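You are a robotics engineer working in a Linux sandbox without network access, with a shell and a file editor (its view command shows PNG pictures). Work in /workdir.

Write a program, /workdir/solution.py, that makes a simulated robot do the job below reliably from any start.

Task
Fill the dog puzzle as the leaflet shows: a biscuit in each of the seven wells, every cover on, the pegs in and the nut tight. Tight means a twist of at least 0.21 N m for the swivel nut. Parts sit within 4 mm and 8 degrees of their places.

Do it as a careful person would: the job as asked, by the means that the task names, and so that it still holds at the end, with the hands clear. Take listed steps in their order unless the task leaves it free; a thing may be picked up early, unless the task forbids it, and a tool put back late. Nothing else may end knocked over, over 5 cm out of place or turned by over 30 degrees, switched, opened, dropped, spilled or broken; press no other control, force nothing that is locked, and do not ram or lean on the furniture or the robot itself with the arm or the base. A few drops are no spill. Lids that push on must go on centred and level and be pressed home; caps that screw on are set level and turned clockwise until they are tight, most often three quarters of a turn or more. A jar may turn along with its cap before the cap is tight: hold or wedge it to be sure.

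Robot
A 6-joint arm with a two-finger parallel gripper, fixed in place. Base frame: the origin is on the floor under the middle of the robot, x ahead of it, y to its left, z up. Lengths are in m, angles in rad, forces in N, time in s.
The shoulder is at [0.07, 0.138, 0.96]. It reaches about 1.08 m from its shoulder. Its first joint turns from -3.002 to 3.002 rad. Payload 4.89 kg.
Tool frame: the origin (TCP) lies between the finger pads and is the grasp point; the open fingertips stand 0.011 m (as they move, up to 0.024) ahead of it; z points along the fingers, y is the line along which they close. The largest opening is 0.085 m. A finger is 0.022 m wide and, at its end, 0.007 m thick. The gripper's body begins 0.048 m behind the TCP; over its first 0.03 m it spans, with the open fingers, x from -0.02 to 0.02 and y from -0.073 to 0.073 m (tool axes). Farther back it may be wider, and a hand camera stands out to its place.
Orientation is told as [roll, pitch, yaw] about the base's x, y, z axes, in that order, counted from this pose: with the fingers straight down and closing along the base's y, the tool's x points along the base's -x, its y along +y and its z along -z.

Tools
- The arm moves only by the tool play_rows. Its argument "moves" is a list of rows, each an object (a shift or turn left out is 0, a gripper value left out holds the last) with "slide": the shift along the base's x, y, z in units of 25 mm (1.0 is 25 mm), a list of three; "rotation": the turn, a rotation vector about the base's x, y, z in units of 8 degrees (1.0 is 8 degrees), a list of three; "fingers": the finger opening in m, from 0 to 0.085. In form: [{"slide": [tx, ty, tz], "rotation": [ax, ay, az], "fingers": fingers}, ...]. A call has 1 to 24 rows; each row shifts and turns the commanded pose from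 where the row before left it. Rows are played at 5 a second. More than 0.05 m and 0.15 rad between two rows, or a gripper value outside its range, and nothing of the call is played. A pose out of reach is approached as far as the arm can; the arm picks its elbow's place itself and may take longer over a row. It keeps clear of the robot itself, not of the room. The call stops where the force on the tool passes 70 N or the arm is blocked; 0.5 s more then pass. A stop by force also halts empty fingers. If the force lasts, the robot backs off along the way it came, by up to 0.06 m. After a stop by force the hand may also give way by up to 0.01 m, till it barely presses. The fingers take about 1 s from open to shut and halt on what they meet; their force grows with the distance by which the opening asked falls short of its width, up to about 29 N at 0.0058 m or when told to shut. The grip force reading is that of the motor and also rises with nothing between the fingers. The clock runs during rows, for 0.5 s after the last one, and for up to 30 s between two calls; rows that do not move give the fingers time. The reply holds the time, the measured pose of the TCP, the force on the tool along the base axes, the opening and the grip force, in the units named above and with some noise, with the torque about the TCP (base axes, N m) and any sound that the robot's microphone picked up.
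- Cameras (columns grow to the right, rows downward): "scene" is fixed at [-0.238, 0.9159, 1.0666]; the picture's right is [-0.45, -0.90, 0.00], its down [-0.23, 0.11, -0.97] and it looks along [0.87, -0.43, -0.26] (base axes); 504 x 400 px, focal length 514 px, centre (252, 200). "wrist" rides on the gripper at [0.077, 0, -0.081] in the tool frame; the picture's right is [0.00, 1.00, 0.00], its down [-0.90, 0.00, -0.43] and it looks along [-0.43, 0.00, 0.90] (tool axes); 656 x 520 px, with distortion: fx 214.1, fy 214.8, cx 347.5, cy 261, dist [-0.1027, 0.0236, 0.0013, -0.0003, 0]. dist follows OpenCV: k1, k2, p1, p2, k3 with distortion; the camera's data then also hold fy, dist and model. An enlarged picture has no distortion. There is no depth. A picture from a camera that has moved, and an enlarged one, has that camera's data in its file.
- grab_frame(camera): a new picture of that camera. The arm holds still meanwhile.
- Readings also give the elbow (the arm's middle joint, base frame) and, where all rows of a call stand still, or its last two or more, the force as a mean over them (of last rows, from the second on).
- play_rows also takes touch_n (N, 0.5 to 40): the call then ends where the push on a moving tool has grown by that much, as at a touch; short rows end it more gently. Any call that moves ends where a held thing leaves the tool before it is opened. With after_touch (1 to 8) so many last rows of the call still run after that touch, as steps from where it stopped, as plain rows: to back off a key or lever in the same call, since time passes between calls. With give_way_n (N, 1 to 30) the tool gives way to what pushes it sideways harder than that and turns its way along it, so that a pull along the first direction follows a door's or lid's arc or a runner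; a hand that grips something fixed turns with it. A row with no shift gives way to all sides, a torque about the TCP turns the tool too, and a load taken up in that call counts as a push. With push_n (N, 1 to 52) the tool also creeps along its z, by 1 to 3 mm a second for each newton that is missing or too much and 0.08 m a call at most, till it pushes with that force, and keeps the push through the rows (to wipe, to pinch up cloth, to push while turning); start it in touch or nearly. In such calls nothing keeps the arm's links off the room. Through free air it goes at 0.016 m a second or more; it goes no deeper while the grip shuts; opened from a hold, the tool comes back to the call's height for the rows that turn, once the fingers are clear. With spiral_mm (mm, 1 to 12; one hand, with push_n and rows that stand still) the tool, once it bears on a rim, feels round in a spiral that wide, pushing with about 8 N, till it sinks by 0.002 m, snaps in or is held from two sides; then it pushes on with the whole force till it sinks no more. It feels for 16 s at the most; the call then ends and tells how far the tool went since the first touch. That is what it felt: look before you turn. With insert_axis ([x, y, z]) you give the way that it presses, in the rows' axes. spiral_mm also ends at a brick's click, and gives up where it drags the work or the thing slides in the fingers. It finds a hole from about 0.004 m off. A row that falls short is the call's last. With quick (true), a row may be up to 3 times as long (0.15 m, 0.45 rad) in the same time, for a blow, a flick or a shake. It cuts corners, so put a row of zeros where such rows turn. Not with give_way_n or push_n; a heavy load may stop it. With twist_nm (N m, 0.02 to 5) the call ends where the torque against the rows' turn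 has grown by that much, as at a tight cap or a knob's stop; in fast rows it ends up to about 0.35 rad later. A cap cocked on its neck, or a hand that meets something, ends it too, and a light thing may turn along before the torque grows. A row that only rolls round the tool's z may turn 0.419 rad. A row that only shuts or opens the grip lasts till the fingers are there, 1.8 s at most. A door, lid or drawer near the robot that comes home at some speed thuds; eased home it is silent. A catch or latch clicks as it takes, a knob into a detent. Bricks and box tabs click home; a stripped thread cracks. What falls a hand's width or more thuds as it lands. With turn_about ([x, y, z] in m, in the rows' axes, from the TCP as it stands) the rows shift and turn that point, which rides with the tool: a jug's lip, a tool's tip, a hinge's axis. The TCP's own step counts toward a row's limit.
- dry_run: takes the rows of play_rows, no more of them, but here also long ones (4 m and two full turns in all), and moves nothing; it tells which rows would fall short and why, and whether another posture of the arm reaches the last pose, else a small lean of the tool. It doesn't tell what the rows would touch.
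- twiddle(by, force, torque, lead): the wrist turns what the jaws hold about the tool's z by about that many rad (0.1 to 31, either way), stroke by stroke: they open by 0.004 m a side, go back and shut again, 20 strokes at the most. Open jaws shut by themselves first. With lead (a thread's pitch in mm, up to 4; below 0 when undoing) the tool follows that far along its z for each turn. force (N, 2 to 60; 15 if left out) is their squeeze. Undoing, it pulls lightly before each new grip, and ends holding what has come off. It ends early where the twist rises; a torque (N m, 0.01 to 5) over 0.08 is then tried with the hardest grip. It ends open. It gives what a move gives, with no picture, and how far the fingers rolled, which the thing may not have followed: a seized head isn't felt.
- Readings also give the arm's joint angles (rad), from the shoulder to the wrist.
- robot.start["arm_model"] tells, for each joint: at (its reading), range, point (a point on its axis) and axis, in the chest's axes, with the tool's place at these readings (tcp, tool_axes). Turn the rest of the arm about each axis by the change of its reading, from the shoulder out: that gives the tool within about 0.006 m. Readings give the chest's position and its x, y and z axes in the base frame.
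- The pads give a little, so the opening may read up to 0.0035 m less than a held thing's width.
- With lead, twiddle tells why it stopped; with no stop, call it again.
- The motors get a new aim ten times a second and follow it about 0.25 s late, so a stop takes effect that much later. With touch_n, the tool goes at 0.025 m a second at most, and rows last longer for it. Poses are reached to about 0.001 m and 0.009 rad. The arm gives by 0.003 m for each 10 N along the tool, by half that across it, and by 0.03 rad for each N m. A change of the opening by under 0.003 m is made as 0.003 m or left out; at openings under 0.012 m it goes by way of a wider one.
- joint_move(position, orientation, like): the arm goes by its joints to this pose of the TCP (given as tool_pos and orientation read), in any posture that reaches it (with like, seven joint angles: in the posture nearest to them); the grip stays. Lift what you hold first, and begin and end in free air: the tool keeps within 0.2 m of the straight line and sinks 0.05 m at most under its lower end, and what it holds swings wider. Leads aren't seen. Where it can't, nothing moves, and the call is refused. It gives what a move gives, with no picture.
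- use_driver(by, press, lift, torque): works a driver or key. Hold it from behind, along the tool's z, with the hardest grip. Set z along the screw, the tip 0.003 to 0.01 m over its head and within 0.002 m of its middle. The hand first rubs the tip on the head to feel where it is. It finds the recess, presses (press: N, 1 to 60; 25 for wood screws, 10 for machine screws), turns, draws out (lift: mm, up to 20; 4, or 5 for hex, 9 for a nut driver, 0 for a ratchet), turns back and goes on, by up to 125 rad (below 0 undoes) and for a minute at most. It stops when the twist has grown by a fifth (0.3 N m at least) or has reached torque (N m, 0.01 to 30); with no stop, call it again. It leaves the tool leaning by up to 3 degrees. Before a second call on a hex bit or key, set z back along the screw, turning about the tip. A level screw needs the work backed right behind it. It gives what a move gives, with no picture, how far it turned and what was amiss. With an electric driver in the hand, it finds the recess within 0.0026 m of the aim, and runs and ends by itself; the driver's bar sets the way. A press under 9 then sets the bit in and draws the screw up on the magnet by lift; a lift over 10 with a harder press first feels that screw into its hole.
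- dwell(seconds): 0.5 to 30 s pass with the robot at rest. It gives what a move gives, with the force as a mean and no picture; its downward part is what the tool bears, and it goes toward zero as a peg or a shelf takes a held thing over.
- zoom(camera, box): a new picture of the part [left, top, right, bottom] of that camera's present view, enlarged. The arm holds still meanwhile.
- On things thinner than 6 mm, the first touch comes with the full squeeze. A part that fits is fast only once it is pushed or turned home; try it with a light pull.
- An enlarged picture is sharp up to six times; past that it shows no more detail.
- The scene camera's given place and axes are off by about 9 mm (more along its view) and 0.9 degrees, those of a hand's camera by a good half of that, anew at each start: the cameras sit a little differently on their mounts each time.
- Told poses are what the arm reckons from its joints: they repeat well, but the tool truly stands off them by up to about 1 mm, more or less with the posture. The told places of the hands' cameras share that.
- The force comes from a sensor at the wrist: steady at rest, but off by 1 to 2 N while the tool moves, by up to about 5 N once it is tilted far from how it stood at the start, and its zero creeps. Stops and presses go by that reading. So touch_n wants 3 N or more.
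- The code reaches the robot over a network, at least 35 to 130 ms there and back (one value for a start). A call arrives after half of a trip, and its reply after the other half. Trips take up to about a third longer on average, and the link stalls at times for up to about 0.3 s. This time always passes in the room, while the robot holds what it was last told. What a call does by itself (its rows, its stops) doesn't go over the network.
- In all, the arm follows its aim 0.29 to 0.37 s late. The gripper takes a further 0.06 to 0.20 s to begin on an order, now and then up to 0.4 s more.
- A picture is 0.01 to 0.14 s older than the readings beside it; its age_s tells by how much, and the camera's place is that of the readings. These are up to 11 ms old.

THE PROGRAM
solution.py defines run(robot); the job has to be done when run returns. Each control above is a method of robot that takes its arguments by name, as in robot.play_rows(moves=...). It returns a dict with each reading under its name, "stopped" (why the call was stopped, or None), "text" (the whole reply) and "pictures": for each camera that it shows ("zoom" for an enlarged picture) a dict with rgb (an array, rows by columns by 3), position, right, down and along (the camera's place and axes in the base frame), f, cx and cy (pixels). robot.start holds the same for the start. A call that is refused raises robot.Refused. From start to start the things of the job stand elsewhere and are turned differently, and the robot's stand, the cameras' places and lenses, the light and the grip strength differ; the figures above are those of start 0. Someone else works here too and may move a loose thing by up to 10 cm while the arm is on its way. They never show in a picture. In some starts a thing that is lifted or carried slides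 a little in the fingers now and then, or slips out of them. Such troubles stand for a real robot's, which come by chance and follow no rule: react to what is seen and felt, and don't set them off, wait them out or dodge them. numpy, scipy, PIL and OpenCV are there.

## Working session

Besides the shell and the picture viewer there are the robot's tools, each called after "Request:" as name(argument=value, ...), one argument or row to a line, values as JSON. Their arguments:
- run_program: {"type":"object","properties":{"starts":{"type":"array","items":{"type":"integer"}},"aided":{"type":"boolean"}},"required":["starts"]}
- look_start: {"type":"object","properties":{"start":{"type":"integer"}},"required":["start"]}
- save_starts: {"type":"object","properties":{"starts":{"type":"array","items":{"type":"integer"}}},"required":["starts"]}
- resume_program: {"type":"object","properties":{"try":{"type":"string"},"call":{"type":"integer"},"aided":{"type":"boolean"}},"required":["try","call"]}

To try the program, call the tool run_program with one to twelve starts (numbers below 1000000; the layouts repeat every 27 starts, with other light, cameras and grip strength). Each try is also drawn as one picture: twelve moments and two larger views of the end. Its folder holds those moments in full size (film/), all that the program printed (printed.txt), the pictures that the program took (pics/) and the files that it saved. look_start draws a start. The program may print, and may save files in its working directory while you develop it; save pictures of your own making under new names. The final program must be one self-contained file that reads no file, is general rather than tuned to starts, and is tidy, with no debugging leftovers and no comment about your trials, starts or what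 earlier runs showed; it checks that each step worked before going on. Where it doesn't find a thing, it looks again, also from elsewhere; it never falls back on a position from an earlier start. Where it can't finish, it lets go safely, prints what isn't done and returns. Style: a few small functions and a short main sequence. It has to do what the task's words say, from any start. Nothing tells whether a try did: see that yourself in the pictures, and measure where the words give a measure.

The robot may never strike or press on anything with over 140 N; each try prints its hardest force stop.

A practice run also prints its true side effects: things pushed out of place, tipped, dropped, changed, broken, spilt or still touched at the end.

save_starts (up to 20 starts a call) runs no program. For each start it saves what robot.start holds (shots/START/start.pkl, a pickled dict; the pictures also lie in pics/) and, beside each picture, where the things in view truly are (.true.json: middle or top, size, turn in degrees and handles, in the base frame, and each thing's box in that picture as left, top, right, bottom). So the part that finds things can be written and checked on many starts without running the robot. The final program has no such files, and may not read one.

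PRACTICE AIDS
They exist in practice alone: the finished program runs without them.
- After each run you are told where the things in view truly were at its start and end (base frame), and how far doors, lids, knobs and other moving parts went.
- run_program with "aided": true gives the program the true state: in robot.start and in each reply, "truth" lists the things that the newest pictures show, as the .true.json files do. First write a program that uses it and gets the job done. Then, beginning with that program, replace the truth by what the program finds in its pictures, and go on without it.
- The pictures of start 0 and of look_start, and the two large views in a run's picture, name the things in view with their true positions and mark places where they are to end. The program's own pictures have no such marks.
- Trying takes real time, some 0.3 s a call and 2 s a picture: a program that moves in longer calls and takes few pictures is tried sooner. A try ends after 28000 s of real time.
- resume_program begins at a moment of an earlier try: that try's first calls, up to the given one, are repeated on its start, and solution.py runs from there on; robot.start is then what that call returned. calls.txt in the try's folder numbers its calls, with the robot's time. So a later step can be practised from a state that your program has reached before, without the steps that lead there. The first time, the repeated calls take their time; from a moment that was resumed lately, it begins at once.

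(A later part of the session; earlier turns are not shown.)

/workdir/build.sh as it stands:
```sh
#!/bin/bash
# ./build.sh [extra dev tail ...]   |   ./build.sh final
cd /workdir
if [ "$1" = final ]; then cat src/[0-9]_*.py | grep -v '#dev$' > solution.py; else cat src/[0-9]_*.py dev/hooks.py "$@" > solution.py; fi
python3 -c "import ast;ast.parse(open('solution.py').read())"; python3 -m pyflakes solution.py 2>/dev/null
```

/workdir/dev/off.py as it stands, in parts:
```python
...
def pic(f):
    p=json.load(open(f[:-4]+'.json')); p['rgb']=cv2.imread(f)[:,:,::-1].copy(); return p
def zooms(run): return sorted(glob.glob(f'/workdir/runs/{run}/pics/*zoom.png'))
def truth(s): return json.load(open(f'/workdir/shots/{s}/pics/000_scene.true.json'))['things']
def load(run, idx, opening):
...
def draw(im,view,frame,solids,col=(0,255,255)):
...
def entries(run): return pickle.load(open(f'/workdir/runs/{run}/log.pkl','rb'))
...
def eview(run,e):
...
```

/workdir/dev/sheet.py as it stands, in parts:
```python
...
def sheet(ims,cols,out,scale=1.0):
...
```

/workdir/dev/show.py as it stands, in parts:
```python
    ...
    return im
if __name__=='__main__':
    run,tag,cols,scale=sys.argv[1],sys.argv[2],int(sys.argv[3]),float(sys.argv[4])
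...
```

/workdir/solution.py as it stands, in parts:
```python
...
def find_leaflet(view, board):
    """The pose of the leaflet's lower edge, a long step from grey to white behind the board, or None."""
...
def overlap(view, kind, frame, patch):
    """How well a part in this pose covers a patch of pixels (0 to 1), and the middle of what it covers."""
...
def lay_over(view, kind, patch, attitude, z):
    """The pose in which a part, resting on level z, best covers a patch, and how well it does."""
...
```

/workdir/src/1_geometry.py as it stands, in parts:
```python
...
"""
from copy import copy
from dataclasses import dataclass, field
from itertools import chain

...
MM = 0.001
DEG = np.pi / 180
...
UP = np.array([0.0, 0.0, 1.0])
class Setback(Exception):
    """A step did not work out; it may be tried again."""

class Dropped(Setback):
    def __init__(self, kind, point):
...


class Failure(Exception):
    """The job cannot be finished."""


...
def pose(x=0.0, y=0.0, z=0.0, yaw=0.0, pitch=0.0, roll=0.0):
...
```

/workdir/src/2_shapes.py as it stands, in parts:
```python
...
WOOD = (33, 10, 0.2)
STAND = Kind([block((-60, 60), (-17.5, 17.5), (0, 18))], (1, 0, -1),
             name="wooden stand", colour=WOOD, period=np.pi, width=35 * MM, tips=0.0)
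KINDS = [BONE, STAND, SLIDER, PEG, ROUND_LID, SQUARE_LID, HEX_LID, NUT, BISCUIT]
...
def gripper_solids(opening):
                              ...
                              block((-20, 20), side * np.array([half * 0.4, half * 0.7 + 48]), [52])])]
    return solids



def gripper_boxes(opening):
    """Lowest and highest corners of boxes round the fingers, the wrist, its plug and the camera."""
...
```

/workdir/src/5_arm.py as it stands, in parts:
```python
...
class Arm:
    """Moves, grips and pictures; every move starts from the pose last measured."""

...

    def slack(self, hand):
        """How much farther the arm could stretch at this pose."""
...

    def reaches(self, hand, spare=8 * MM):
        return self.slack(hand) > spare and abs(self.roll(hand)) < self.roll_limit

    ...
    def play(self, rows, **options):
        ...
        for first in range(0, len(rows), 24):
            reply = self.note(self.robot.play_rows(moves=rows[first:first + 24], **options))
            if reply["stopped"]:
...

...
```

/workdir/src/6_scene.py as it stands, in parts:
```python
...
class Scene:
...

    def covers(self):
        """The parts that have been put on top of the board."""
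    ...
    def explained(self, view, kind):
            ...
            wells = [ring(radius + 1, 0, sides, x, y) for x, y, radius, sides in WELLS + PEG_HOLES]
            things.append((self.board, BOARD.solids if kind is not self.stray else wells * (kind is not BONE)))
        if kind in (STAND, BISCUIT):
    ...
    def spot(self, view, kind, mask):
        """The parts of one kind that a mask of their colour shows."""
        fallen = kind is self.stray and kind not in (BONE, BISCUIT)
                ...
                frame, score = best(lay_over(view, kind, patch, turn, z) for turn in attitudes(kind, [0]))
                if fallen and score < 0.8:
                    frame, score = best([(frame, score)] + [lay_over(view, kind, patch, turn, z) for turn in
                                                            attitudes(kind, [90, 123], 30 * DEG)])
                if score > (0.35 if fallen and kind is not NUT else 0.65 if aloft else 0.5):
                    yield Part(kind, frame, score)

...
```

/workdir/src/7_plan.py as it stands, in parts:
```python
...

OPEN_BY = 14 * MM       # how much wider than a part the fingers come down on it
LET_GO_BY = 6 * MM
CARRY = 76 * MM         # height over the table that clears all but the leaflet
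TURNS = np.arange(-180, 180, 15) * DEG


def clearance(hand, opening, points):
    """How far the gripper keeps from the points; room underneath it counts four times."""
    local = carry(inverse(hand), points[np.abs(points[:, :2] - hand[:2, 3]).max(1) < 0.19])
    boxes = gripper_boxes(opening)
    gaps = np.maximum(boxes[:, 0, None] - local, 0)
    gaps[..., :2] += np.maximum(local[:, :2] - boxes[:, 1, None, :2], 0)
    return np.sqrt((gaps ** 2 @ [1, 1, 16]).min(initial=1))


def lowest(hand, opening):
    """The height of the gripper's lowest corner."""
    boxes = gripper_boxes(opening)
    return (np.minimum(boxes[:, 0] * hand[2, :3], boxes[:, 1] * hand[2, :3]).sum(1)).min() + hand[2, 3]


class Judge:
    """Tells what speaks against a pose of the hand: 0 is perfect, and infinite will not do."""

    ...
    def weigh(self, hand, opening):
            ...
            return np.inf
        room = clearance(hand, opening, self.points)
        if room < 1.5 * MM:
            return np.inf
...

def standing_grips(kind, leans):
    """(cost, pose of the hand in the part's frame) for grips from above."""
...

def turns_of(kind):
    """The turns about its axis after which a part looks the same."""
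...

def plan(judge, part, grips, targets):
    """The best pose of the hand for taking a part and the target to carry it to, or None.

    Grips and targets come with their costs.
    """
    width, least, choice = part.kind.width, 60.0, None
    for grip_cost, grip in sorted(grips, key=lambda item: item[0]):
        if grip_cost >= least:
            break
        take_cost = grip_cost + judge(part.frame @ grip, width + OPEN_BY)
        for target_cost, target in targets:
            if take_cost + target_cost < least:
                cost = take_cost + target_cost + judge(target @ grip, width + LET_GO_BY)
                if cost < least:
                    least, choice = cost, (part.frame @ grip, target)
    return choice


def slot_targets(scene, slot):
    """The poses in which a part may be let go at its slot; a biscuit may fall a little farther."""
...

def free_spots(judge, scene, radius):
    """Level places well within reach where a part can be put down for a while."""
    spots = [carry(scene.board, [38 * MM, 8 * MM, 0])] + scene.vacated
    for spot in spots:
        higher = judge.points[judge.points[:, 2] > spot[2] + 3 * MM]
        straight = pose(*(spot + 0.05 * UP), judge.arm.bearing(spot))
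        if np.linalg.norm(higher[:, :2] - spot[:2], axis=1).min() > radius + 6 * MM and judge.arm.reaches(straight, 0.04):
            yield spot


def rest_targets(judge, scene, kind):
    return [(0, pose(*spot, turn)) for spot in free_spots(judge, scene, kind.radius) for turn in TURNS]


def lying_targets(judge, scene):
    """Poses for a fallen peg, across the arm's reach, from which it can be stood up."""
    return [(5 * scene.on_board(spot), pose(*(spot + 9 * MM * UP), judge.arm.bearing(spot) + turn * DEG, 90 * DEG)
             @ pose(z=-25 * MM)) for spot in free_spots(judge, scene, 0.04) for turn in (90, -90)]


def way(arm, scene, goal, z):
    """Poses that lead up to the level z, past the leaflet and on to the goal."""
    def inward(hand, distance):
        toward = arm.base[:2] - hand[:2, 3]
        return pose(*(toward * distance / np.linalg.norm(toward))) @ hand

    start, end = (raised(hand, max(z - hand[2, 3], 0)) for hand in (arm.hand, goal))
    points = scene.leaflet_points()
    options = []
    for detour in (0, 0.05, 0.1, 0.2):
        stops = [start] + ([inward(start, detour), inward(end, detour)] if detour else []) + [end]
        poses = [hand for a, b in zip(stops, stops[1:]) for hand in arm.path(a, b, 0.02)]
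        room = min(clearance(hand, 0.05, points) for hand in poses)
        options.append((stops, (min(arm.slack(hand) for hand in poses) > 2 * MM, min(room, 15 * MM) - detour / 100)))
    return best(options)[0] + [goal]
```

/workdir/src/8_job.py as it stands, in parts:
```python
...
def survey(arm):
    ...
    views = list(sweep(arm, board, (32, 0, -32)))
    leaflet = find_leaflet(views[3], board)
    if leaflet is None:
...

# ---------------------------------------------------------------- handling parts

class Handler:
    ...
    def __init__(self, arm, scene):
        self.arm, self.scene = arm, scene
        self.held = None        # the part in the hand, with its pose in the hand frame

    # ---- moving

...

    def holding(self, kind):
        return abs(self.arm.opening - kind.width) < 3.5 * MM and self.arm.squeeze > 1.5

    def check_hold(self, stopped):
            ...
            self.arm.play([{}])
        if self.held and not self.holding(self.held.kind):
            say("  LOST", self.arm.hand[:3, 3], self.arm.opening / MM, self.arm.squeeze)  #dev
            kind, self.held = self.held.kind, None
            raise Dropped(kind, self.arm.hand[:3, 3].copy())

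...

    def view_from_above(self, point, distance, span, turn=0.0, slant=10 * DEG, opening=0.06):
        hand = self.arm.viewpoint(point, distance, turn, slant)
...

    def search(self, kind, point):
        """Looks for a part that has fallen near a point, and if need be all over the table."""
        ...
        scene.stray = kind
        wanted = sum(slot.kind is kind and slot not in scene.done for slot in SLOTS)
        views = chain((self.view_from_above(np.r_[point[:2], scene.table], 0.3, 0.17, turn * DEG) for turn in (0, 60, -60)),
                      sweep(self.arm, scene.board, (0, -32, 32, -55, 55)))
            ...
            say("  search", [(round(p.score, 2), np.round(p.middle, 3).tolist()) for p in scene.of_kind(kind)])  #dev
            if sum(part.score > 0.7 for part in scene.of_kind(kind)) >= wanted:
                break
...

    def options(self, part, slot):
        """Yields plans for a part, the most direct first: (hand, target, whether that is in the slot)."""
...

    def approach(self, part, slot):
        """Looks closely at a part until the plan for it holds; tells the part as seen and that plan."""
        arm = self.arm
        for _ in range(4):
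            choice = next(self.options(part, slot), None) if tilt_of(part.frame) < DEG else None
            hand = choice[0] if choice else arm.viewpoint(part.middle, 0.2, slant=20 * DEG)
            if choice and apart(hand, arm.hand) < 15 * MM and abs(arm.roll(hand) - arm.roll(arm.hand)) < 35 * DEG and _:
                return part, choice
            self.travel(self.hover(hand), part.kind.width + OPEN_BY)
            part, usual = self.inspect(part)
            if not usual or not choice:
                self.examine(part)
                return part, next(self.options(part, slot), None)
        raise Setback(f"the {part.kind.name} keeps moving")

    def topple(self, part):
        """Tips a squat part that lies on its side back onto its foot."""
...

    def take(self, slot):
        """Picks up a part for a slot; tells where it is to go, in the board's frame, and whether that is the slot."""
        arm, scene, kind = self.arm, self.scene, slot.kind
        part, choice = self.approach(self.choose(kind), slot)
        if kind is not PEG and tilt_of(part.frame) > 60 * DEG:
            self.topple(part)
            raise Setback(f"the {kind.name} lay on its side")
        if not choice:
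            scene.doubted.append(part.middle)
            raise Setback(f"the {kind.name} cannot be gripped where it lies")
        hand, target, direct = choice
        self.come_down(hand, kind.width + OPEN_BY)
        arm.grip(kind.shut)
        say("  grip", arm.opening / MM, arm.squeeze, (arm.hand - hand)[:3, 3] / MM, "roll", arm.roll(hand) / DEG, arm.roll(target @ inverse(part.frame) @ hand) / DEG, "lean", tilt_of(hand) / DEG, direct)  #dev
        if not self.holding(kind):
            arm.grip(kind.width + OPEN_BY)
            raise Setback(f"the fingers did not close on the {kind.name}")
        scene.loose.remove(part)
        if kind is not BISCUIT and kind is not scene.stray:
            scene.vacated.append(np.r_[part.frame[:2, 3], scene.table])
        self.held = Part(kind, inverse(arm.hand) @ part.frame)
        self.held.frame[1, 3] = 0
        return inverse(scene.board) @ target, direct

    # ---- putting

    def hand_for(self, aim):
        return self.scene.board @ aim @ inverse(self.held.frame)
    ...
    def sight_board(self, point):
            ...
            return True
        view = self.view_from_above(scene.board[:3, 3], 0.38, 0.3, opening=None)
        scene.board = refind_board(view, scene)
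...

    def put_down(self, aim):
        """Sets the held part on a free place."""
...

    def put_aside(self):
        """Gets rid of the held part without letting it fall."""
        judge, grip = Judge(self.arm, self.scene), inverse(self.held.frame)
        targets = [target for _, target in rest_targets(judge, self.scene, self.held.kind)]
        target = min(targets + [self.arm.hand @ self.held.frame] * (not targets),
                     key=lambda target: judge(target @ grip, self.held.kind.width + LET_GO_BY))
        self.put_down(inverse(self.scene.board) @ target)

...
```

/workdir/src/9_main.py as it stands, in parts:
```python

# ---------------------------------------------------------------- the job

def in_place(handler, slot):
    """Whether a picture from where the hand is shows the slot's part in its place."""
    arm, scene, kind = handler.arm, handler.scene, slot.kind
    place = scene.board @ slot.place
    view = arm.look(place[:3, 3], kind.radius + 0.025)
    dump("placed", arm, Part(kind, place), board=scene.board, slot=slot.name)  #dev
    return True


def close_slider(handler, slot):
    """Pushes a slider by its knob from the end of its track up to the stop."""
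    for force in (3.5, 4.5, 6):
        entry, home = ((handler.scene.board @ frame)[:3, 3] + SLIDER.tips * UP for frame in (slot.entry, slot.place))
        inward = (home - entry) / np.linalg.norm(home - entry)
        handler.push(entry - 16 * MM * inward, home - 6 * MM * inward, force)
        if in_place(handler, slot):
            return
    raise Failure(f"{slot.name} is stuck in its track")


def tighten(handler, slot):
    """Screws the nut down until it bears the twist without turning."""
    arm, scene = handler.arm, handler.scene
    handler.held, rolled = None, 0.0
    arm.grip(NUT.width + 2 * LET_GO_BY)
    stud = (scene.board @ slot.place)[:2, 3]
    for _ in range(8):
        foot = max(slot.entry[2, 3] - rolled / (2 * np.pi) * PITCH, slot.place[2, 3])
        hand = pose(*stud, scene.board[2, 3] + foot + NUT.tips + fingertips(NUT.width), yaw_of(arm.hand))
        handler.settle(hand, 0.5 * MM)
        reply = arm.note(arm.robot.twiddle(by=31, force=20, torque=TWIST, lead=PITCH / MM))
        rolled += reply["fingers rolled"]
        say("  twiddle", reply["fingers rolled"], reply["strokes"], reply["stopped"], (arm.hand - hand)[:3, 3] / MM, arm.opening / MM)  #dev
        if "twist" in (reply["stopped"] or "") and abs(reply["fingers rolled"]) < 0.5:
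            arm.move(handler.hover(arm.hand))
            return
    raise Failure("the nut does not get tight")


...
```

```bash
cd /workdir; cat >> /tmp/t.py <<'E'
E
python3 - <<'E'
import sys; sys.path.insert(0,'dev')
from off import *
run='013_start7'; es=entries(run)
e0=es[0]; Z=sorted(glob.glob(f'runs/{run}/pics/*zoom.png'),key=lambda f:int(f.split('/')[-1].split('_')[0]))
st=pickle.load(open('shots/7/start.pkl','rb'))
class R: start=st
S.CAP=1e9
arm=Arm(R)
def V(i,op=0.02):
    p=pic(Z[i]); v=View(p,e0['gains'],e0['fix'],camera_frame(p)@inverse(arm.mount),op); v.rgb=p['rgb']; return v
ims=[]
for i in (10,11,12,68):
    v=V(i); im=v.rgb[:,:,::-1].copy()
    draw(im,v,pose(.748,.369,.74,-45*DEG),[block((-75,75),(-22,22),(0,18))])
    c=v.project(np.array([[.748,.369,.75]]))[0].astype(int); r=int(v.scale(np.array([.748,.369,.75]))*0.11)
    im=cv2.copyMakeBorder(im,r,r,r,r,0)[c[1]:c[1]+2*r,c[0]:c[0]+2*r]
    ims.append(cv2.resize(im,(500,500),interpolation=cv2.INTER_CUBIC))
sheet(ims,4,'view/a.png',0.75)
E
```

```text
(no output)
```

View /workdir/view/a.png

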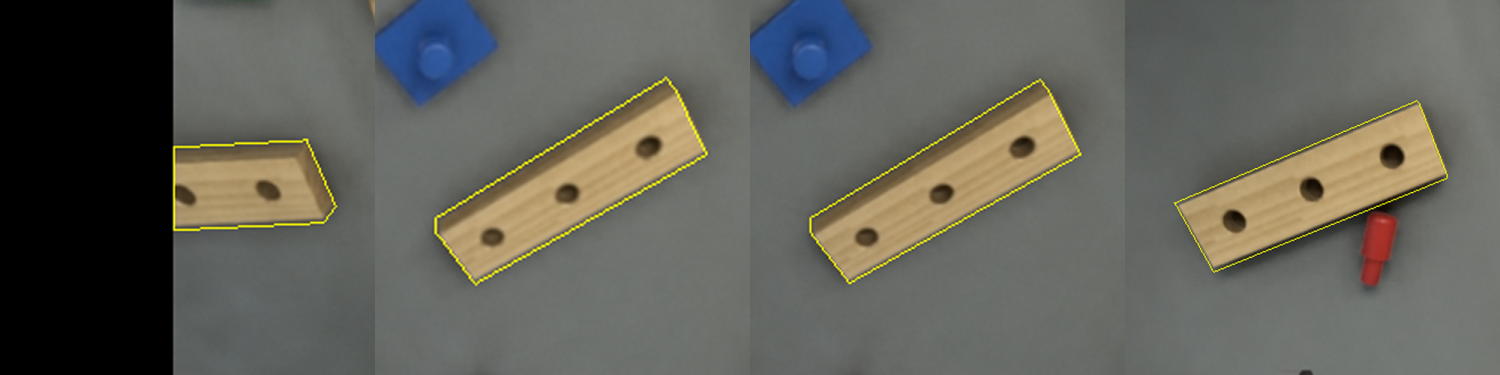

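```bash
cd /workdir; cat > dev/t3.py <<'E'
import sys; sys.path.insert(0,'/workdir/dev')
from off import *
SL={s.name:s for s in SLOTS}
for run in ('013_start7','013_start0','013_start2'):
    es=entries(run); print(run)
    done=[]
    for e in es:
        if e['tag']!='placed': continue
        slot=SL[e['slot']]; v=eview(run,e); board=e['board']
        if slot.kind is BISCUIT:
            done.append(slot)
            e2=dict(e,index=e['index']-1)
            out=[]
            for vv,dn in((v,done),(eview(run,e2),done[:-1])):
                vv=vv.behind([(board,FITTINGS)]+([] if vv is v else [(vv.hand@pose(z=-0.03),[turned((16,-5),(16,20))])]))
                c=vv.log@np.float32(BISCUIT.contrast)
                for s,(x,y,r,n) in zip(SLOTS,WELLS):
                    inner=vv.cover(board,[ring(r-1.5,0,n,x,y)])&vv.cover(board,[ring(7,-8,32,x,y)])&~vv.hidden
                    outer=vv.cover(board,[ring(r+14,0,n,x,y)])&~vv.cover(board,[ring(r+2,0,n,x,y)])&~vv.hidden
                    if inner.sum()>60 and outer.sum()>60:
                        out.append(('F' if s in dn else 'e')+f"{s.name[-1]}:{np.median(c[inner])-np.median(c[outer]):.2f}/{np.median(vv.log.mean(2)[inner])-np.median(vv.log.mean(2)[outer]):.2f}")
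                out.append('|')
            print(*out)
        else:
            vv=v.behind([(board,FITTINGS[2:4])]) if slot.kind is SLIDER else v
            place=board@slot.place
            f,sh=measure([vv],slot.kind,place)
            d=inverse(place)@f
            print(slot.name,np.round(d[:2,3]/MM,1),round(yaw_of(d)/DEG,1),round(sh,2),end='; ')
    print()
E
python3 dev/t3.py; python3 - <<'E'
import sys; sys.path.insert(0,'/workdir/dev')
from off import *
st=pickle.load(open('/workdir/shots/7/start.pkl','rb'))
class R: start=st
S.CAP=1e9
a=Arm(R); print(a.base,a.links,a.sideways,a.wrist,a.length,a.roll_limit)
E
```

```text
013_start7
F1:0.21/-0.23 | e1:0.04/-0.34 e2:0.02/-0.38 e3:0.07/-0.55 e5:0.08/-0.43 |
F2:0.20/-0.24 | F1:0.20/-0.36 e2:0.03/-0.40 e4:0.08/-0.52 e6:0.12/-0.93 |
F3:0.23/-0.35 | F2:0.27/-0.44 e3:0.03/-0.37 e4:0.05/-0.38 e5:0.09/-0.58 |
F4:0.24/-0.34 | F1:0.23/-0.26 F2:0.22/-0.31 F3:0.23/-0.35 e4:0.05/-0.35 e6:0.05/-0.38 |
F5:0.25/-0.43 | F1:0.23/-0.39 F3:0.23/-0.35 F4:0.24/-0.37 e5:0.07/-0.47 e6:0.05/-0.40 e7:0.08/-0.52 |
F6:0.23/-0.35 | F1:0.23/-0.28 F2:0.24/-0.39 F3:0.23/-0.36 F4:0.24/-0.37 F5:0.24/-0.44 e6:0.04/-0.36 |
F7:0.25/-0.46 | F4:0.24/-0.38 F5:0.25/-0.45 F6:0.25/-0.40 e7:0.06/-0.49 |
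slider 1 [-0.5 -0. ] 0.1 1.0; slider 2 [1. 0.] 0.0 1.0; bone [0.8 1.1] 0.4 0.74; peg 1 [-0.3  0.2] -0.0 0.81; peg 2 [-0.5 -0. ] -0.0 0.81; 
013_start0
F1:0.20/-0.31 | e1:0.05/-0.39 e2:0.04/-0.45 e3:0.02/-0.51 e4:-0.00/-0.33 e5:0.05/-0.57 e6:0.05/-0.50 e7:0.07/-0.60 |
F2:0.17/-0.30 | F1:0.22/-0.43 e2:0.03/-0.47 e3:-0.01/-0.29 e4:0.03/-0.39 e5:0.09/-0.63 e6:0.08/-0.55 |
F3:0.24/-0.34 | F2:0.29/-0.66 e3:0.04/-0.37 |
F4:0.26/-0.38 | F2:0.19/-0.53 F3:0.26/-0.39 e4:0.06/-0.43 e5:-0.05/-0.81 e6:-0.17/-1.01 |
F5:0.26/-0.46 | F1:0.20/-0.36 F2:0.19/-0.39 F4:0.27/-0.40 e5:0.09/-0.61 e6:0.07/-0.67 |
F6:0.24/-0.42 | F1:0.19/-0.32 F2:0.19/-0.43 F4:0.28/-0.43 F5:0.28/-0.52 e6:0.08/-0.54 e7:0.09/-0.63 |
F7:0.25/-0.48 | F1:0.18/-0.27 F5:0.28/-0.52 F6:0.23/-0.42 e7:0.09/-0.60 |
slider 1 [ 1.6 -0. ] -0.3 0.58; slider 2 [0.3 0.5] -0.1 0.97; bone [0.6 0.1] -0.3 0.81; peg 1 [-0.4 -0. ] 0.0 0.79; peg 2 [0.2 0.2] -0.0 0.77; peg 3 [-0.8  0.2] 0.0 0.73; nut [0.1 0.4] -0.0 0.97; round lid [0.1 0. ] -0.0 1.0; square lid [0.3 0.2] 0.5 1.0; hexagonal lid [0.5 0.4] -0.7 0.95; 
013_start2
F1:0.19/-0.34 | e1:0.01/-0.34 e2:0.01/-0.31 |
F2:0.19/-0.29 | F1:0.22/-0.41 e2:0.00/-0.25 e4:0.06/-0.32 e6:0.04/-0.54 e7:0.14/-0.98 |
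F3:0.23/-0.34 | F2:0.19/0.06 e3:0.04/-0.35 e4:0.04/-0.39 |
F4:0.24/-0.36 | F1:0.26/-0.37 F2:0.19/-0.20 e4:0.05/-0.40 e5:0.05/-0.57 e6:-0.02/-0.33 |
F5:0.25/-0.42 | F1:0.20/-0.29 F2:0.18/-0.08 e5:0.07/-0.54 e6:0.03/-0.42 e7:0.05/-0.52 |
F6:0.23/-0.35 | F1:0.20/-0.39 F2:0.21/-0.41 e6:0.03/-0.39 e7:0.06/-0.54 |
F7:0.25/-0.47 | F1:0.19/-0.34 F2:0.20/-0.30 F6:0.23/-0.39 e7:0.06/-0.52 |
slider 1 [-1.3 -0.1] 0.2 1.0; slider 2 [-1.2 -0. ] 0.1 0.59; bone [0.3 0.3] -0.3 0.69; peg 1 [-0.2  0.8] -0.0 0.75; peg 2 [-0.   0.1] -0.0 0.78; peg 3 [-0.2  0.2] 0.0 0.75; nut [0.3 0.4] 0.0 0.95; round lid [0.1 0.2] 0.0 0.98; square lid [-0.9  0.1] 0.4 1.0; hexagonal lid [-0.2  0.9] 0.9 0.83; 
[ 5.990e-02 -2.000e-04  9.601e-01] 0.817064659916755 0.13402812 0.10006662999999995 0.24204033 2.9147036598404537
```

```bash
cd /workdir; cp -r src /tmp/src_013; python3 - <<'E'
import re
def sub(f,a,b,n=1):
    s=open(f).read(); assert s.count(a)>=1,(f,a); open(f,'w').write(s.replace(a,b,n) if n else s.replace(a,b))
def between(f,a,b,new):
    s=open(f).read(); i=s.index(a); j=s.index(b,i) if b else len(s); open(f,'w').write(s[:i]+new+s[j:])
sub('src/2_shapes.py','block((-60, 60), (-17.5, 17.5), (0, 18))','block((-75, 75), (-22, 22), (0, 18))')
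sub('src/2_shapes.py','name="wooden stand", colour=WOOD, period=np.pi, width=35 * MM','name="peg holder", colour=WOOD, period=np.pi, width=44 * MM')
sub('src/2_shapes.py','    return solids\n\n\n\n','    return solids\n\n\n')

# arm: the first wrist joint
between('src/5_arm.py','    def slack(self, hand):','    def reaches(','''    def forearm_end(self, hand):
        """Where the forearm meets the wrist at this pose."""
        wrist = hand[:3, 3] + self.length * hand[:3, 2]
        bearing = self.bearing(wrist)
        normal = np.array([-np.sin(bearing), np.cos(bearing), 0])
        outward = np.cross(normal, hand[:3, 2])
        return wrist - self.wrist * outward / np.linalg.norm(outward) - self.sideways * normal

    def slack(self, hand):
        """How much farther the arm could stretch at this pose."""
        return self.links - np.linalg.norm(self.forearm_end(hand) - self.base)

''')

# scene
sub('src/6_scene.py','wells * (kind is not BONE)','wells * (kind is BISCUIT)')
sub('src/6_scene.py','''                if fallen and score < 0.8:''','''                if kind.period:
                    frame, score = best(lay_over(view, kind, patch, pose(yaw=yaw_of(frame) + turn * DEG), z)
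                                        for turn in (-6, -3, 0, 3, 6))
                if fallen and score < 0.8:''')
sub('src/6_scene.py','''        """The parts of one kind that a mask of their colour shows."""''','''        """Yields the parts of one kind that a mask of their colour shows; known ones keep a pose that still fits."""''')
sub('src/6_scene.py','''                if score > (0.35 if fallen and kind is not NUT else 0.65 if aloft else 0.5):
                    yield Part(kind, frame, score)''','''                known = [part for part in self.of_kind(kind) if part.score > 0.7
                         and overlap(view, kind, part.frame, patch)[0] > max(score - 0.04, 0.5)]
                if known:
                    yield known[0]
                elif score > (0.35 if fallen and kind is not NUT else 0.65 if aloft else 0.5):
                    yield Part(kind, frame, score)''')

# plan
between('src/7_plan.py','OPEN_BY =','def clearance','''OPEN_BY = 14 * MM       # how much wider than a part the fingers come down on it
LET_GO_BY = 6 * MM      # the same when they let go, or have little room
CARRY = 76 * MM         # height over the table that clears all but the leaflet
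TURNS = np.arange(-180, 180, 15) * DEG


@dataclass
class Grip:
    cost: float
    frame: np.ndarray       # of the hand, in the part's frame
    width: float


@dataclass
class Plan:
    hand: np.ndarray        # where the part is taken
    opening: float
    width: float
    target: np.ndarray      # the part's pose when it is let go
    direct: bool = False    # whether that is in its slot


''')
sub('src/7_plan.py','.max(1) < 0.19])','.max(1) < 0.19 + 0.15 * tilt_of(hand)])')
sub('src/7_plan.py','''        room = clearance(hand, opening, self.points)
        if room < 1.5 * MM:''','''        room = clearance(hand, opening, self.points)
        if room < 1.5 * MM or arm.forearm_end(hand)[2] < self.table + 0.125:''')
between('src/7_plan.py','def standing_grips','def turns_of','''def standing_grips(kind, leans, lifts=(0,)):
    """Grips from above, with the hand leaning by some degrees and higher than usual by some mm."""
    turns, asides = ((0, np.pi), (0, 8, -8, 20, -20)) if kind is BONE else (TURNS, (0, 5, -5))
    for lean, lift, turn, aside in product(leans, lifts, turns, asides):
        pivot = kind.tips + (lift + 5 + max(11 * abs(np.sin(lean * DEG)) - 1.5, 0)) * MM
        frame = pose(z=pivot, yaw=turn) @ pose(aside * MM, pitch=lean * DEG) @ pose(z=fingertips(kind.width) - 5 * MM)
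        if kind.tips + lift * MM < kind.height - 3.5 * MM:
            yield Grip(0.4 * abs(lean) + 2 * lift + 10 * abs(aside / asides[1]), frame, kind.width)


def fallen_grips(heights, width, slants, turns=(0, 180), asides=(0,)):
    """Grips on a fallen peg, whose x axis points down, at some mm up its axis and some degrees off it."""
    for height, slant, turn, aside, lift in product(heights, slants, turns, asides, (0, 2, 4, 6)):
        frame = pose(-lift * MM, 0, height * MM, pitch=-slant * DEG) @ pose(yaw=turn * DEG)
        yield Grip(0.5 * lift + 0.3 * abs(height - 28) + abs(width - 18) / 2,
                   frame @ pose(aside * MM, z=fingertips(width * MM) - 5 * MM), width * MM)


''')
between('src/7_plan.py','def plan(','def slot_targets','''def plan(judge, part, grips, targets):
    """The best way to take a part to one of the (cost, pose) targets, or None."""
    least, choice = 80.0, None
    for grip in sorted(grips, key=lambda grip: grip.cost):
        if grip.cost >= least:
            break
        hand = part.frame @ grip.frame
        take_cost, opening = min((grip.cost + more + judge(hand, grip.width + spare), grip.width + spare)
                                 for more, spare in ((0, OPEN_BY), (6, LET_GO_BY)))
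        for target_cost, target in targets:
            if take_cost + target_cost < least:
                cost = take_cost + target_cost + judge(target @ grip.frame, grip.width + LET_GO_BY)
                if cost < least:
                    least, choice = cost, Plan(hand, opening, grip.width, target)
    return choice


''')
between('src/7_plan.py','def free_spots','def way(','''def free_spots(judge, scene, radius):
    """A few level places well within reach where a part can be put down for a while."""
    def free(spot):
        higher = judge.points[judge.points[:, 2] > spot[2] + 3 * MM]
        room = np.linalg.norm(higher[:, :2] - spot[:2], axis=1).min()
        return room > radius + 6 * MM and judge.arm.reaches(pose(*(spot + 0.05 * UP), judge.arm.bearing(spot)), 0.04)

    return list(filter(free, scene.vacated + [carry(scene.board, [38 * MM, 8 * MM, 0])]))[:4]


def rest_targets(judge, scene, kind):
    """Upright poses from which a part can be taken anew."""
    return [(5 * scene.on_board(spot), pose(*spot, turn))
            for spot in free_spots(judge, scene, kind.radius) for turn in TURNS]


def lying_targets(judge, scene):
    """Poses for a fallen peg, across the arm's reach, from which it can be righted."""
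    return [(5 * scene.on_board(spot), pose(*(spot + 9 * MM * UP), judge.arm.bearing(spot) + turn * DEG, 90 * DEG)
             @ pose(z=-25 * MM)) for spot in free_spots(judge, scene, 0.04) for turn in (90, -90)]


def choose_plan(arm, scene, part, slot):
    """A plan that takes a part to its slot, or else to a better place to grip it; None if there is neither."""
    judge, kind = Judge(arm, scene, part), part.kind
    fallen = kind is PEG and tilt_of(part.frame) > 25 * DEG
    if fallen:
        grips = fallen_grips((32, 35), 18, range(10, 56, 5))
    else:
        grips = standing_grips(kind, [0] if kind is NUT else [0, -4, 4, -8, 8, -12, 12, -17, 17, -22])
    choice = plan(judge, part, [grip for grip in grips if kind is not NUT or not grip.cost], slot_targets(scene, slot))
    if choice:
        return replace(choice, direct=True)
    if fallen:
        slants = range(40, 141, 10)
        grips = chain(fallen_grips((12, 20, 28, 36), 18, slants), fallen_grips([5], 12, slants),
                      fallen_grips([22], 44, [90], (90, -90), (0, 5, -5)))
        return plan(judge, part, grips, lying_targets(judge, scene))
    return plan(judge, part, standing_grips(kind, range(-36, 37, 6), (0, 3, 6)), rest_targets(judge, scene, kind))


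''')
sub('src/1_geometry.py','from dataclasses import dataclass, field\nfrom itertools import chain','from dataclasses import dataclass, field, replace\nfrom itertools import chain, product')

J='src/8_job.py'
between(J,'    leaflet = find_leaflet(views[3], board)','# ---------------------------------------------------------------- handling','''    for view in chain(views[3:1:-1], sweep(arm, board, (15, -15, 0), slant=36 * DEG)):
        leaflet = find_leaflet(view, board)
        if leaflet is not None:
            break
    else:
        raise Failure("the leaflet was not found")
    scene = Scene(board, leaflet)
    for view in views:
        scene.update(view)
    return scene


''')
sub(J,'''        self.held = None        # the part in the hand, with its pose in the hand frame
''','''        self.held = None        # the part in the hand, with its pose in the hand frame
        self.width = 0.0        # at which it is gripped
''')
sub(J,'''    def holding(self, kind):
        return abs(self.arm.opening - kind.width) < 3.5 * MM''','''    def holding(self):
        return abs(self.arm.opening - self.width) < 3.5 * MM''')
sub(J,'not self.holding(self.held.kind)','not self.holding()')
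sub(J,'''        kind, self.held = self.held.kind, None
        self.arm.grip(kind.width + LET_GO_BY)''','''        self.held = None
        self.arm.grip(self.width + LET_GO_BY)''')
between(J,'    def options(self, part, slot):','    def topple(','''    def approach(self, part, slot):
        """Goes over a part and measures it there, following it if it has been moved."""
        for _ in range(3):
            choice = tilt_of(part.frame) < DEG and choose_plan(self.arm, self.scene, part, slot)
            hand = choice.hand if choice else self.arm.viewpoint(part.middle, 0.2, slant=20 * DEG)
            self.travel(self.hover(hand), part.kind.width + OPEN_BY)
            expected = part.frame
            part, usual = self.inspect(part)
            if not usual:
                self.examine(part)
            if not usual or apart(part.frame, expected) < 15 * MM:
                break
        return part

''')
between(J,'    def take(self, slot):','    # ---- putting','''    def take(self, slot):
        """Picks up a part for a slot and tells the plan for it."""
        arm, scene, kind = self.arm, self.scene, slot.kind
        part = self.approach(self.choose(kind), slot)
        if kind is not PEG and tilt_of(part.frame) > 60 * DEG:
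            self.topple(part)
            raise Setback(f"the {kind.name} lay on its side")
        choice = choose_plan(arm, scene, part, slot)
        if not choice:
            scene.doubted.append(part.middle)
            scene.bumps.clear()
            raise Setback(f"the {kind.name} cannot be gripped where it lies")
        self.come_down(choice.hand, choice.opening)
        self.width = choice.width
        arm.grip(kind.shut)
        say("  grip", arm.opening / MM, arm.squeeze, (arm.hand - choice.hand)[:3, 3] / MM, "roll", arm.roll(choice.hand) / DEG, arm.roll(choice.target @ inverse(part.frame) @ choice.hand) / DEG, "lean", tilt_of(choice.hand) / DEG, tilt_of(choice.target @ inverse(part.frame) @ choice.hand) / DEG, choice.direct)  #dev
        if not self.holding():
            arm.grip(choice.opening)
            raise Setback(f"the fingers did not close on the {kind.name}")
        scene.loose.remove(part)
        if kind is not BISCUIT and kind is not scene.stray:
            scene.vacated.append(np.r_[part.frame[:2, 3], scene.table])
        self.held = Part(kind, inverse(arm.hand) @ part.frame)
        self.held.frame[1, 3] = inverse(inverse(part.frame) @ choice.hand)[1, 3]
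        return choice

''')
sub(J,'judge(target @ grip, self.held.kind.width + LET_GO_BY)','judge(target @ grip, self.width + LET_GO_BY)')
sub(J,'''        targets = [target for _, target in rest_targets(judge, self.scene, self.held.kind)]
        target = min(targets + [self.arm.hand @ self.held.frame] * (not targets),
                     key=lambda target: judge(target @ grip, self.width + LET_GO_BY))
        self.put_down(inverse(self.scene.board) @ target)''','''        targets = rest_targets(judge, self.scene, self.held.kind)
        targets += lying_targets(judge, self.scene) if self.held.kind is PEG else []
        options = [(target, -cost - judge(target @ grip, self.width + LET_GO_BY)) for cost, target in targets]
        here = self.arm.hand @ self.held.frame
        self.put_down(best(options + [(raised(here, self.scene.table - here[2, 3]), -1000)])[0])''')
between(J,'    def put_down(self, aim):','    def put_aside','''    def put_down(self, target):
        """Sets the held part on a free place."""
        kind, aim = self.held.kind, inverse(self.scene.board) @ target
        self.travel(self.hover(self.hand_for(aim)))
        self.sight_part()
        self.settle(self.hover(self.hand_for(aim)), 2 * MM)
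        self.descend(self.hand_for(aim)[2, 3] - 2 * MM)
        say("  put down", (self.arm.hand - self.hand_for(aim))[:3, 3] / MM, self.arm.force)  #dev
        self.release()
        self.scene.stray = kind
        self.scene.loose.append(Part(kind, target))

''')
open('src/9_main.py','w').write('''

# ---------------------------------------------------------------- the job

def shows(view, board, slot):
    """Whether a picture shows a slot's part in its place."""
    place = board @ slot.place
    if slot.kind is BISCUIT:
        def inside(radius, z=19):
            return view.cover(place, [ring(radius, z)])

        view = view.behind([(board, FITTINGS)])
        redness = view.log @ np.float32(BISCUIT.contrast) + 0.1 * view.log.mean(2)
        floor, wood = (redness[mask & ~view.hidden] for mask in (inside(15) & inside(7, 11), inside(34) & ~inside(24)))
        say("  well", slot.name, len(floor), len(wood), np.median(floor) - np.median(wood) if min(len(floor), len(wood)) > 40 else None)  #dev
        return min(len(floor), len(wood)) > 40 and np.median(floor) - np.median(wood) > 0.09
    lips = [(board, FITTINGS[2:4])] if slot.kind is SLIDER else []
    frame, share = measure([view.behind(lips)], slot.kind, place)
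    say("  placed", slot.name, (inverse(place) @ frame)[:2, 3] / MM, yaw_of(inverse(place) @ frame) / DEG, share)  #dev
    return share > 0.55 and apart(frame, place) < 2.5 * MM and abs(yaw_of(inverse(place) @ frame)) < 5 * DEG


def in_place(handler, slot):
    """Looks whether a slot is filled: from where the hand is, and if in doubt from other sides."""
    arm, scene, span = handler.arm, handler.scene, slot.kind.radius + 0.03
    for turn in (None, 0, 70):
        if turn is not None:
            handler.go_above((scene.board @ slot.place)[:3, 3], 0.19, turn * DEG)
            handler.sight_board((scene.board @ slot.place)[:3, 3])
        view = arm.look((scene.board @ slot.place)[:3, 3], span)
        dump("placed", arm, Part(slot.kind, scene.board @ slot.place), board=scene.board, slot=slot.name)  #dev
        if shows(view, scene.board, slot):
            return True
    return False


def close_slider(handler, slot):
    """Pushes a slider by its knob from the end of its track up to the stop."""
    for force in (3.5, 4.5, 6):
        entry, home = ((handler.scene.board @ frame)[:3, 3] + SLIDER.tips * UP for frame in (slot.entry, slot.place))
        inward = (home - entry) / np.linalg.norm(home - entry)
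        handler.push(entry - 16 * MM * inward, home - 6 * MM * inward, force)
        if in_place(handler, slot):
            return
    raise Failure(f"{slot.name} is stuck in its track")


def tighten(handler, slot):
    """Screws the nut down until it bears the twist without turning."""
    arm, scene = handler.arm, handler.scene
    handler.held, rolled = None, 0.0
    arm.grip(NUT.width + 2 * LET_GO_BY)
    stud = (scene.board @ slot.place)[:2, 3]
    for _ in range(8):
        foot = max(slot.entry[2, 3] - rolled / (2 * np.pi) * PITCH, slot.place[2, 3])
        hand = pose(*stud, scene.board[2, 3] + foot + NUT.tips + fingertips(NUT.width), yaw_of(arm.hand))
        handler.settle(hand, 0.5 * MM)
        reply = arm.note(arm.robot.twiddle(by=31, force=20, torque=TWIST, lead=PITCH / MM))
        rolled += reply["fingers rolled"]
        say("  twiddle", reply["fingers rolled"], reply["strokes"], reply["stopped"], (arm.hand - hand)[:3, 3] / MM, arm.opening / MM)  #dev
        if "twist" in (reply["stopped"] or "") and abs(reply["fingers rolled"]) < 0.5:
            arm.move(handler.hover(arm.hand))
            return
    raise Failure("the nut does not get tight")


def try_slot(handler, slot):
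    """One try at getting a part into a slot; it may only get as far as a better place to grip it."""
    scene = handler.scene
    choice = handler.take(slot)
    if not choice.direct:
        handler.put_down(choice.target)
        return
    handler.seat(inverse(scene.board) @ choice.target, slot.rim)
    if slot.kind is NUT:
        tighten(handler, slot)
    else:
        handler.release()
    if slot.kind is SLIDER:
        close_slider(handler, slot)
    elif not in_place(handler, slot):
        raise Astray(f"the {slot.kind.name} is not in its place", (scene.board @ slot.place)[:3, 3])
    scene.done.append(slot)


def recover(handler, slot, trouble):
    """Frees the hand and finds a part that has gone astray, which may have fallen into its place."""
    scene = handler.scene
    if handler.held:
        handler.put_aside()
    handler.arm.move(handler.hover(handler.arm.hand))
    if isinstance(trouble, Astray):
        view = handler.view_from_above(scene.board[:3, 3], 0.3, 0.17)
        scene.board = refind_board(view, scene)
        for other in scene.waiting(slot.kind):
            if slot.kind is not NUT and shows(view, scene.board, other) and in_place(handler, other):
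                scene.done.append(other)
        handler.search(slot.kind, trouble.point)


def fill(handler, slot):
    """Tries until a slot is filled, recovering from setbacks."""
    scene, trouble = handler.scene, None
    for _ in range(14):
        say(slot.name, round(handler.arm.clock))  #dev
        try:
            if trouble:
                recover(handler, slot, trouble)
            trouble = None
            if slot not in scene.done:
                try_slot(handler, slot)
        except Setback as setback:
            print(f"{slot.name}: {setback}")
            say(f"  SETBACK {setback}")  #dev
            trouble = setback
        if slot in scene.done:
            scene.forget_strays()
            return
    raise Failure(f"{slot.name} could not be put in")


def work(handler):
    """Fills the slots in their order, then checks that no peg or lid has come out again."""
    scene = handler.scene
    for _ in range(3):
        for slot in in_order(scene):
            fill(handler, slot)
        handler.go_above(scene.board[:3, 3], 0.3)
        handler.sight_board(scene.board[:3, 3])
        for slot in SLOTS:
            if (slot.kind is PEG or slot.kind in LID_WELLS) and slot in scene.done and not in_place(handler, slot):
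                scene.done.remove(slot)
                handler.search(slot.kind, (scene.board @ slot.place)[:3, 3])
        if not in_order(scene):
            return


def in_order(scene):
    """The empty slots in the leaflet's order; the wells farthest from the biscuits come first."""
    tray = np.median([part.middle for part in scene.of_kind(BISCUIT)] or [scene.board[:3, 3]], axis=0)
    wells = sorted(scene.waiting(BISCUIT), key=lambda slot: -apart(scene.board @ slot.place, pose(*tray)))
    return wells + [slot for slot in SLOTS if slot.kind is not BISCUIT and slot not in scene.done]


def withdraw(handler):
    """Sets down what the hand may still hold and lifts it clear."""
    with suppress(Setback, handler.arm.robot.Refused):
        if handler.held:
            handler.put_aside()
    with suppress(Setback, handler.arm.robot.Refused):
        handler.arm.move(handler.hover(handler.arm.hand))
        handler.go_above(handler.scene.board[:3, 3], 0.3)


def run(robot):
    arm, handler = Arm(robot), None
    try:
        handler = Handler(arm, survey(arm))
        work(handler)
    except (Failure, Setback, robot.Refused) as trouble:
        print(f"Stopped: {trouble}")
    if handler:
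        withdraw(handler)
    left = [slot.name for slot in (in_order(handler.scene) if handler else SLOTS)]
    print(f"Not done: {', '.join(left)}." if left else "The puzzle is filled and closed.")
''')
between('src/1_geometry.py','class Dropped(','class Failure','''class Astray(Setback):
    """A part has fallen or been left somewhere near a point."""

    def __init__(self, text, point):
        super().__init__(text)
        self.point = point


''')
sub('src/1_geometry.py','from copy import copy','from contextlib import suppress\nfrom copy import copy')
sub(J,'raise Dropped(kind, self.arm.hand[:3, 3].copy())','raise Astray(f"the {kind.name} slipped out of the fingers", self.arm.hand[:3, 3].copy())')
between(J,'    def view_from_above(','    def search','''    def go_above(self, point, distance, turn=0.0, slant=10 * DEG):
        hand = self.arm.viewpoint(point, distance, turn, slant)
        self.travel(raised(hand, max(self.hover(hand)[2, 3] - hand[2, 3], 0)), None if self.held else 0.06)

    def view_from_above(self, point, distance, span, turn=0.0, slant=10 * DEG):
        self.go_above(point, distance, turn, slant)
        return self.arm.look(point, span)

''')
sub(J,'0.38, 0.3, opening=None)','0.38, 0.3)')
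sub(J,'''        wanted = sum(slot.kind is kind and slot not in scene.done for slot in SLOTS)
''','')
sub(J,'>= wanted:','>= len(scene.waiting(kind)):')
sub('src/6_scene.py','''    def covers(self):''','''    def waiting(self, kind):
        """The empty slots for a kind of part."""
        return [slot for slot in SLOTS if slot.kind is kind and slot not in self.done]

    def forget_strays(self):
        """Stops looking for fallen parts once there are none."""
        if not self.waiting(self.stray):
            self.loose = [part for part in self.loose if part.kind is not self.stray]
        if not any(self.on_board(part.middle) or tilt_of(part.frame) > DEG for part in self.of_kind(self.stray)):
            self.stray = None

    def covers(self):''')
E
cat > dev/hooks.py <<'E'


CAP = 1100
DROPS = {}      # slot name -> how many times its part is let fall on the way
ONLY = None
QUIET = False


def say(*items):
    line = " ".join(str(np.array2string(np.asarray(i), precision=4 if np.abs(i).max() < 1.1 and np.size(i) == 3 and np.abs(i).min() > 0.03 else 2, suppress_small=True) if isinstance(i, (np.ndarray, float, np.floating)) else i) for i in items)
    if QUIET:
        print(line)
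    else:
        with open("log.txt", "a") as f:
            print(line, file=f)


def dump(tag, arm, part, log=[], **more):
    import pickle
    log.append(dict(tag=tag, index=arm.count, gains=arm.gains, fix=arm.fix, hand=arm.hand, opening=arm.opening, kind=part.kind.name, frame=part.frame.copy(), **more))
    if not QUIET:
        pickle.dump(log, open("log.pkl", "wb"))


class Recorder:
    def __init__(self, robot):
        import pickle
        self.robot, self.start, self.Refused = robot, robot.start, robot.Refused
        self.file = open("replies.pkl", "wb")
        pickle.dump(dict(robot.start), self.file)

    def __getattr__(self, name):
        import pickle

        def call(**args):
            reply = getattr(self.robot, name)(**args)
            slim = dict(reply)
            slim["pictures"] = {k: {a: b for a, b in v.items() if a != "rgb"} for k, v in reply.get("pictures", {}).items()}
            pickle.dump((name, args, slim), self.file)
            self.file.flush()
            return reply
        return call


_run, _try_slot, _play, _travel, _note = run, try_slot, Arm.play, Handler.travel, Arm.note
STATE = dict(slot=None, armed=False)


def run(robot):
    STATE["rng"] = np.random.default_rng(int(abs(robot.start["pictures"]["wrist"]["rgb"].sum())) + globals().get("SEED", 0))
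    if ONLY:
        SLOTS[:] = [s for s in SLOTS if s.name in ONLY]
    _run(robot if QUIET else Recorder(robot))


def try_slot(handler, slot):
    STATE["slot"] = slot.name
    _try_slot(handler, slot)


def travel(self, goal, fingers=None):
    if self.held and DROPS.get(STATE["slot"], 0) > 0 and apart(goal, self.arm.hand) > 0.03:
        DROPS[STATE["slot"]] -= 1
        STATE["armed"] = self.held.kind
    _travel(self, goal, fingers)


def play(self, rows, **options):
    kind = STATE["armed"]
    if kind:
        STATE["armed"] = False
        k = int(STATE["rng"].integers(1, max(len(rows) - 1, 2)))
        rows = rows[:k + 4]
        rows[k]["fingers"] = float(self.opening + 0.012)
        _play(self, rows)
        _play(self, [{}, {}])
        _play(self, [{"fingers": kind.shut}])
        say("  INJECTED", k, len(rows))
        return "injected"
    return _play(self, rows, **options)


Handler.travel, Arm.play = travel, play
E
cat > dev/replay.py <<'E'
"""python3 dev/replay.py RUN : replays recorded replies through solution.py"""
import sys; sys.path.insert(0,'/workdir/dev')
from off import *
class End(Exception): pass
class Fake:
    class Refused(Exception): pass
    def __init__(s,run):
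        f=open(f'/workdir/runs/{run}/replies.pkl','rb'); s.start=pickle.load(f); s.calls=[]
        try:
            while True: s.calls.append(pickle.load(f))
        except EOFError: pass
        s.Z=sorted(glob.glob(f'/workdir/runs/{run}/pics/*zoom.png'),key=lambda f:int(f.split('/')[-1].split('_')[0])); s.i=0; s.z=0
    def __getattr__(s,name):
        def call(**a):
            # skip surplus or missing plain moves so that small changes keep in step
            if name=='play_rows' and s.i<len(s.calls) and s.calls[s.i][0]!='play_rows': return s.last
            while name!='play_rows' and s.i<len(s.calls) and s.calls[s.i][0]=='play_rows': s.i+=1
            if s.i>=len(s.calls) or s.calls[s.i][0]!=name: raise End(f'{s.i} {name}')
            r=s.calls[s.i][2]; s.i+=1
            if name=='zoom': r['pictures']['zoom']['rgb']=cv2.imread(s.Z[s.z])[:,:,::-1].copy(); s.z+=1
            else: s.last=r
            return r
        return call
def replay(run):
    S.QUIET=True
    try: S.run(Fake(run))
    except End as e: print('END',e)
if __name__=='__main__': replay(sys.argv[1])
E
cat > dev/drop1.py <<'E'
CAP = 900
ONLY = ["biscuit 1", "biscuit 5", "peg 1", "peg 2", "round lid", "square lid"]
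DROPS = {name: 1 for name in ONLY}
E
./build.sh dev/drop1.py; python3 -c "import pyflakes" ; python3 dev/t2.py 2>&1 | tail -12 | cut -c1-250
```

```text
0 2.3 bone:93/8 peg :90/-1 slid:98/4 97/1 peg:90/4 89/2 89/4 roun:98/1 squa:77/542 97/2 hexa:83/-1 nut:51/-1 92/-1 51/-1 bisc:79/1 83/4 83/5 83/3 81/4 79/6 78/4 
2 2.3 bone:76/15 peg :92/-1 slid:98/2 99/3 peg:91/0 91/1 89/0 roun:98/2 squa:95/1 hexa:98/-1 nut:58/-1 97/-1 bisc:84/1 87/3 85/2 84/2 84/3 82/1 78/2 
3 2.8 bone:96/3 peg :90/-1 slid:98/3 98/3 peg:93/2 85/2 84/4 roun:99/2 squa:97/3 hexa:97/-1 nut:53/-1 93/-1 bisc:84/1 83/2 82/1 81/2 80/3 77/2 73/2 
5 2.2 bone:97/0 peg :91/-1 slid:98/1 97/2 peg:92/0 88/1 82/2 roun:98/2 squa:97/1 hexa:97/-1 nut:76/-1 93/-1 69/-1 63/-1 bisc:76/1 81/3 81/2 80/0 79/2 74/1 71/1 
7 1.9 bone:97/1 peg :92/-1 slid:98/1 98/1 peg:91/2 90/1 84/1 roun:98/0 squa:53/588 97/1 hexa:97/-1 nut:95/-1 59/-1 62/-1 bisc:78/1 76/1 70/1 79/1 79/1 73/0 72/0 
9 2.3 bone:80/10 peg :94/-1 slid:98/1 98/1 peg:93/2 93/1 roun:99/2 squa:98/1 hexa:97/-1 nut:62/-1 54/-1 bisc:84/2 84/2 83/2 83/2 82/2 82/2 82/1 
10 2.4 bone:96/2 peg :92/-1 slid:98/1 97/3 peg:89/2 87/1 85/0 roun:99/1 squa:98/2 hexa:98/-1 nut:53/-1 50/-1 93/-1 bisc:83/2 90/2 89/2 88/2 87/4 86/2 77/1 
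12 2.1 bone:97/2 peg :88/-1 slid:98/2 97/1 peg:91/0 87/1 85/2 roun:98/1 squa:60/441 98/1 hexa:97/-1 nut:96/-1 bisc:79/2 89/0 87/0 83/2 81/2 79/2 74/2 Traceback (most recent call last):
  File "<string>", line 1, in <module>
    import pyflakes
ModuleNotFoundError: No module named 'pyflakes'
```

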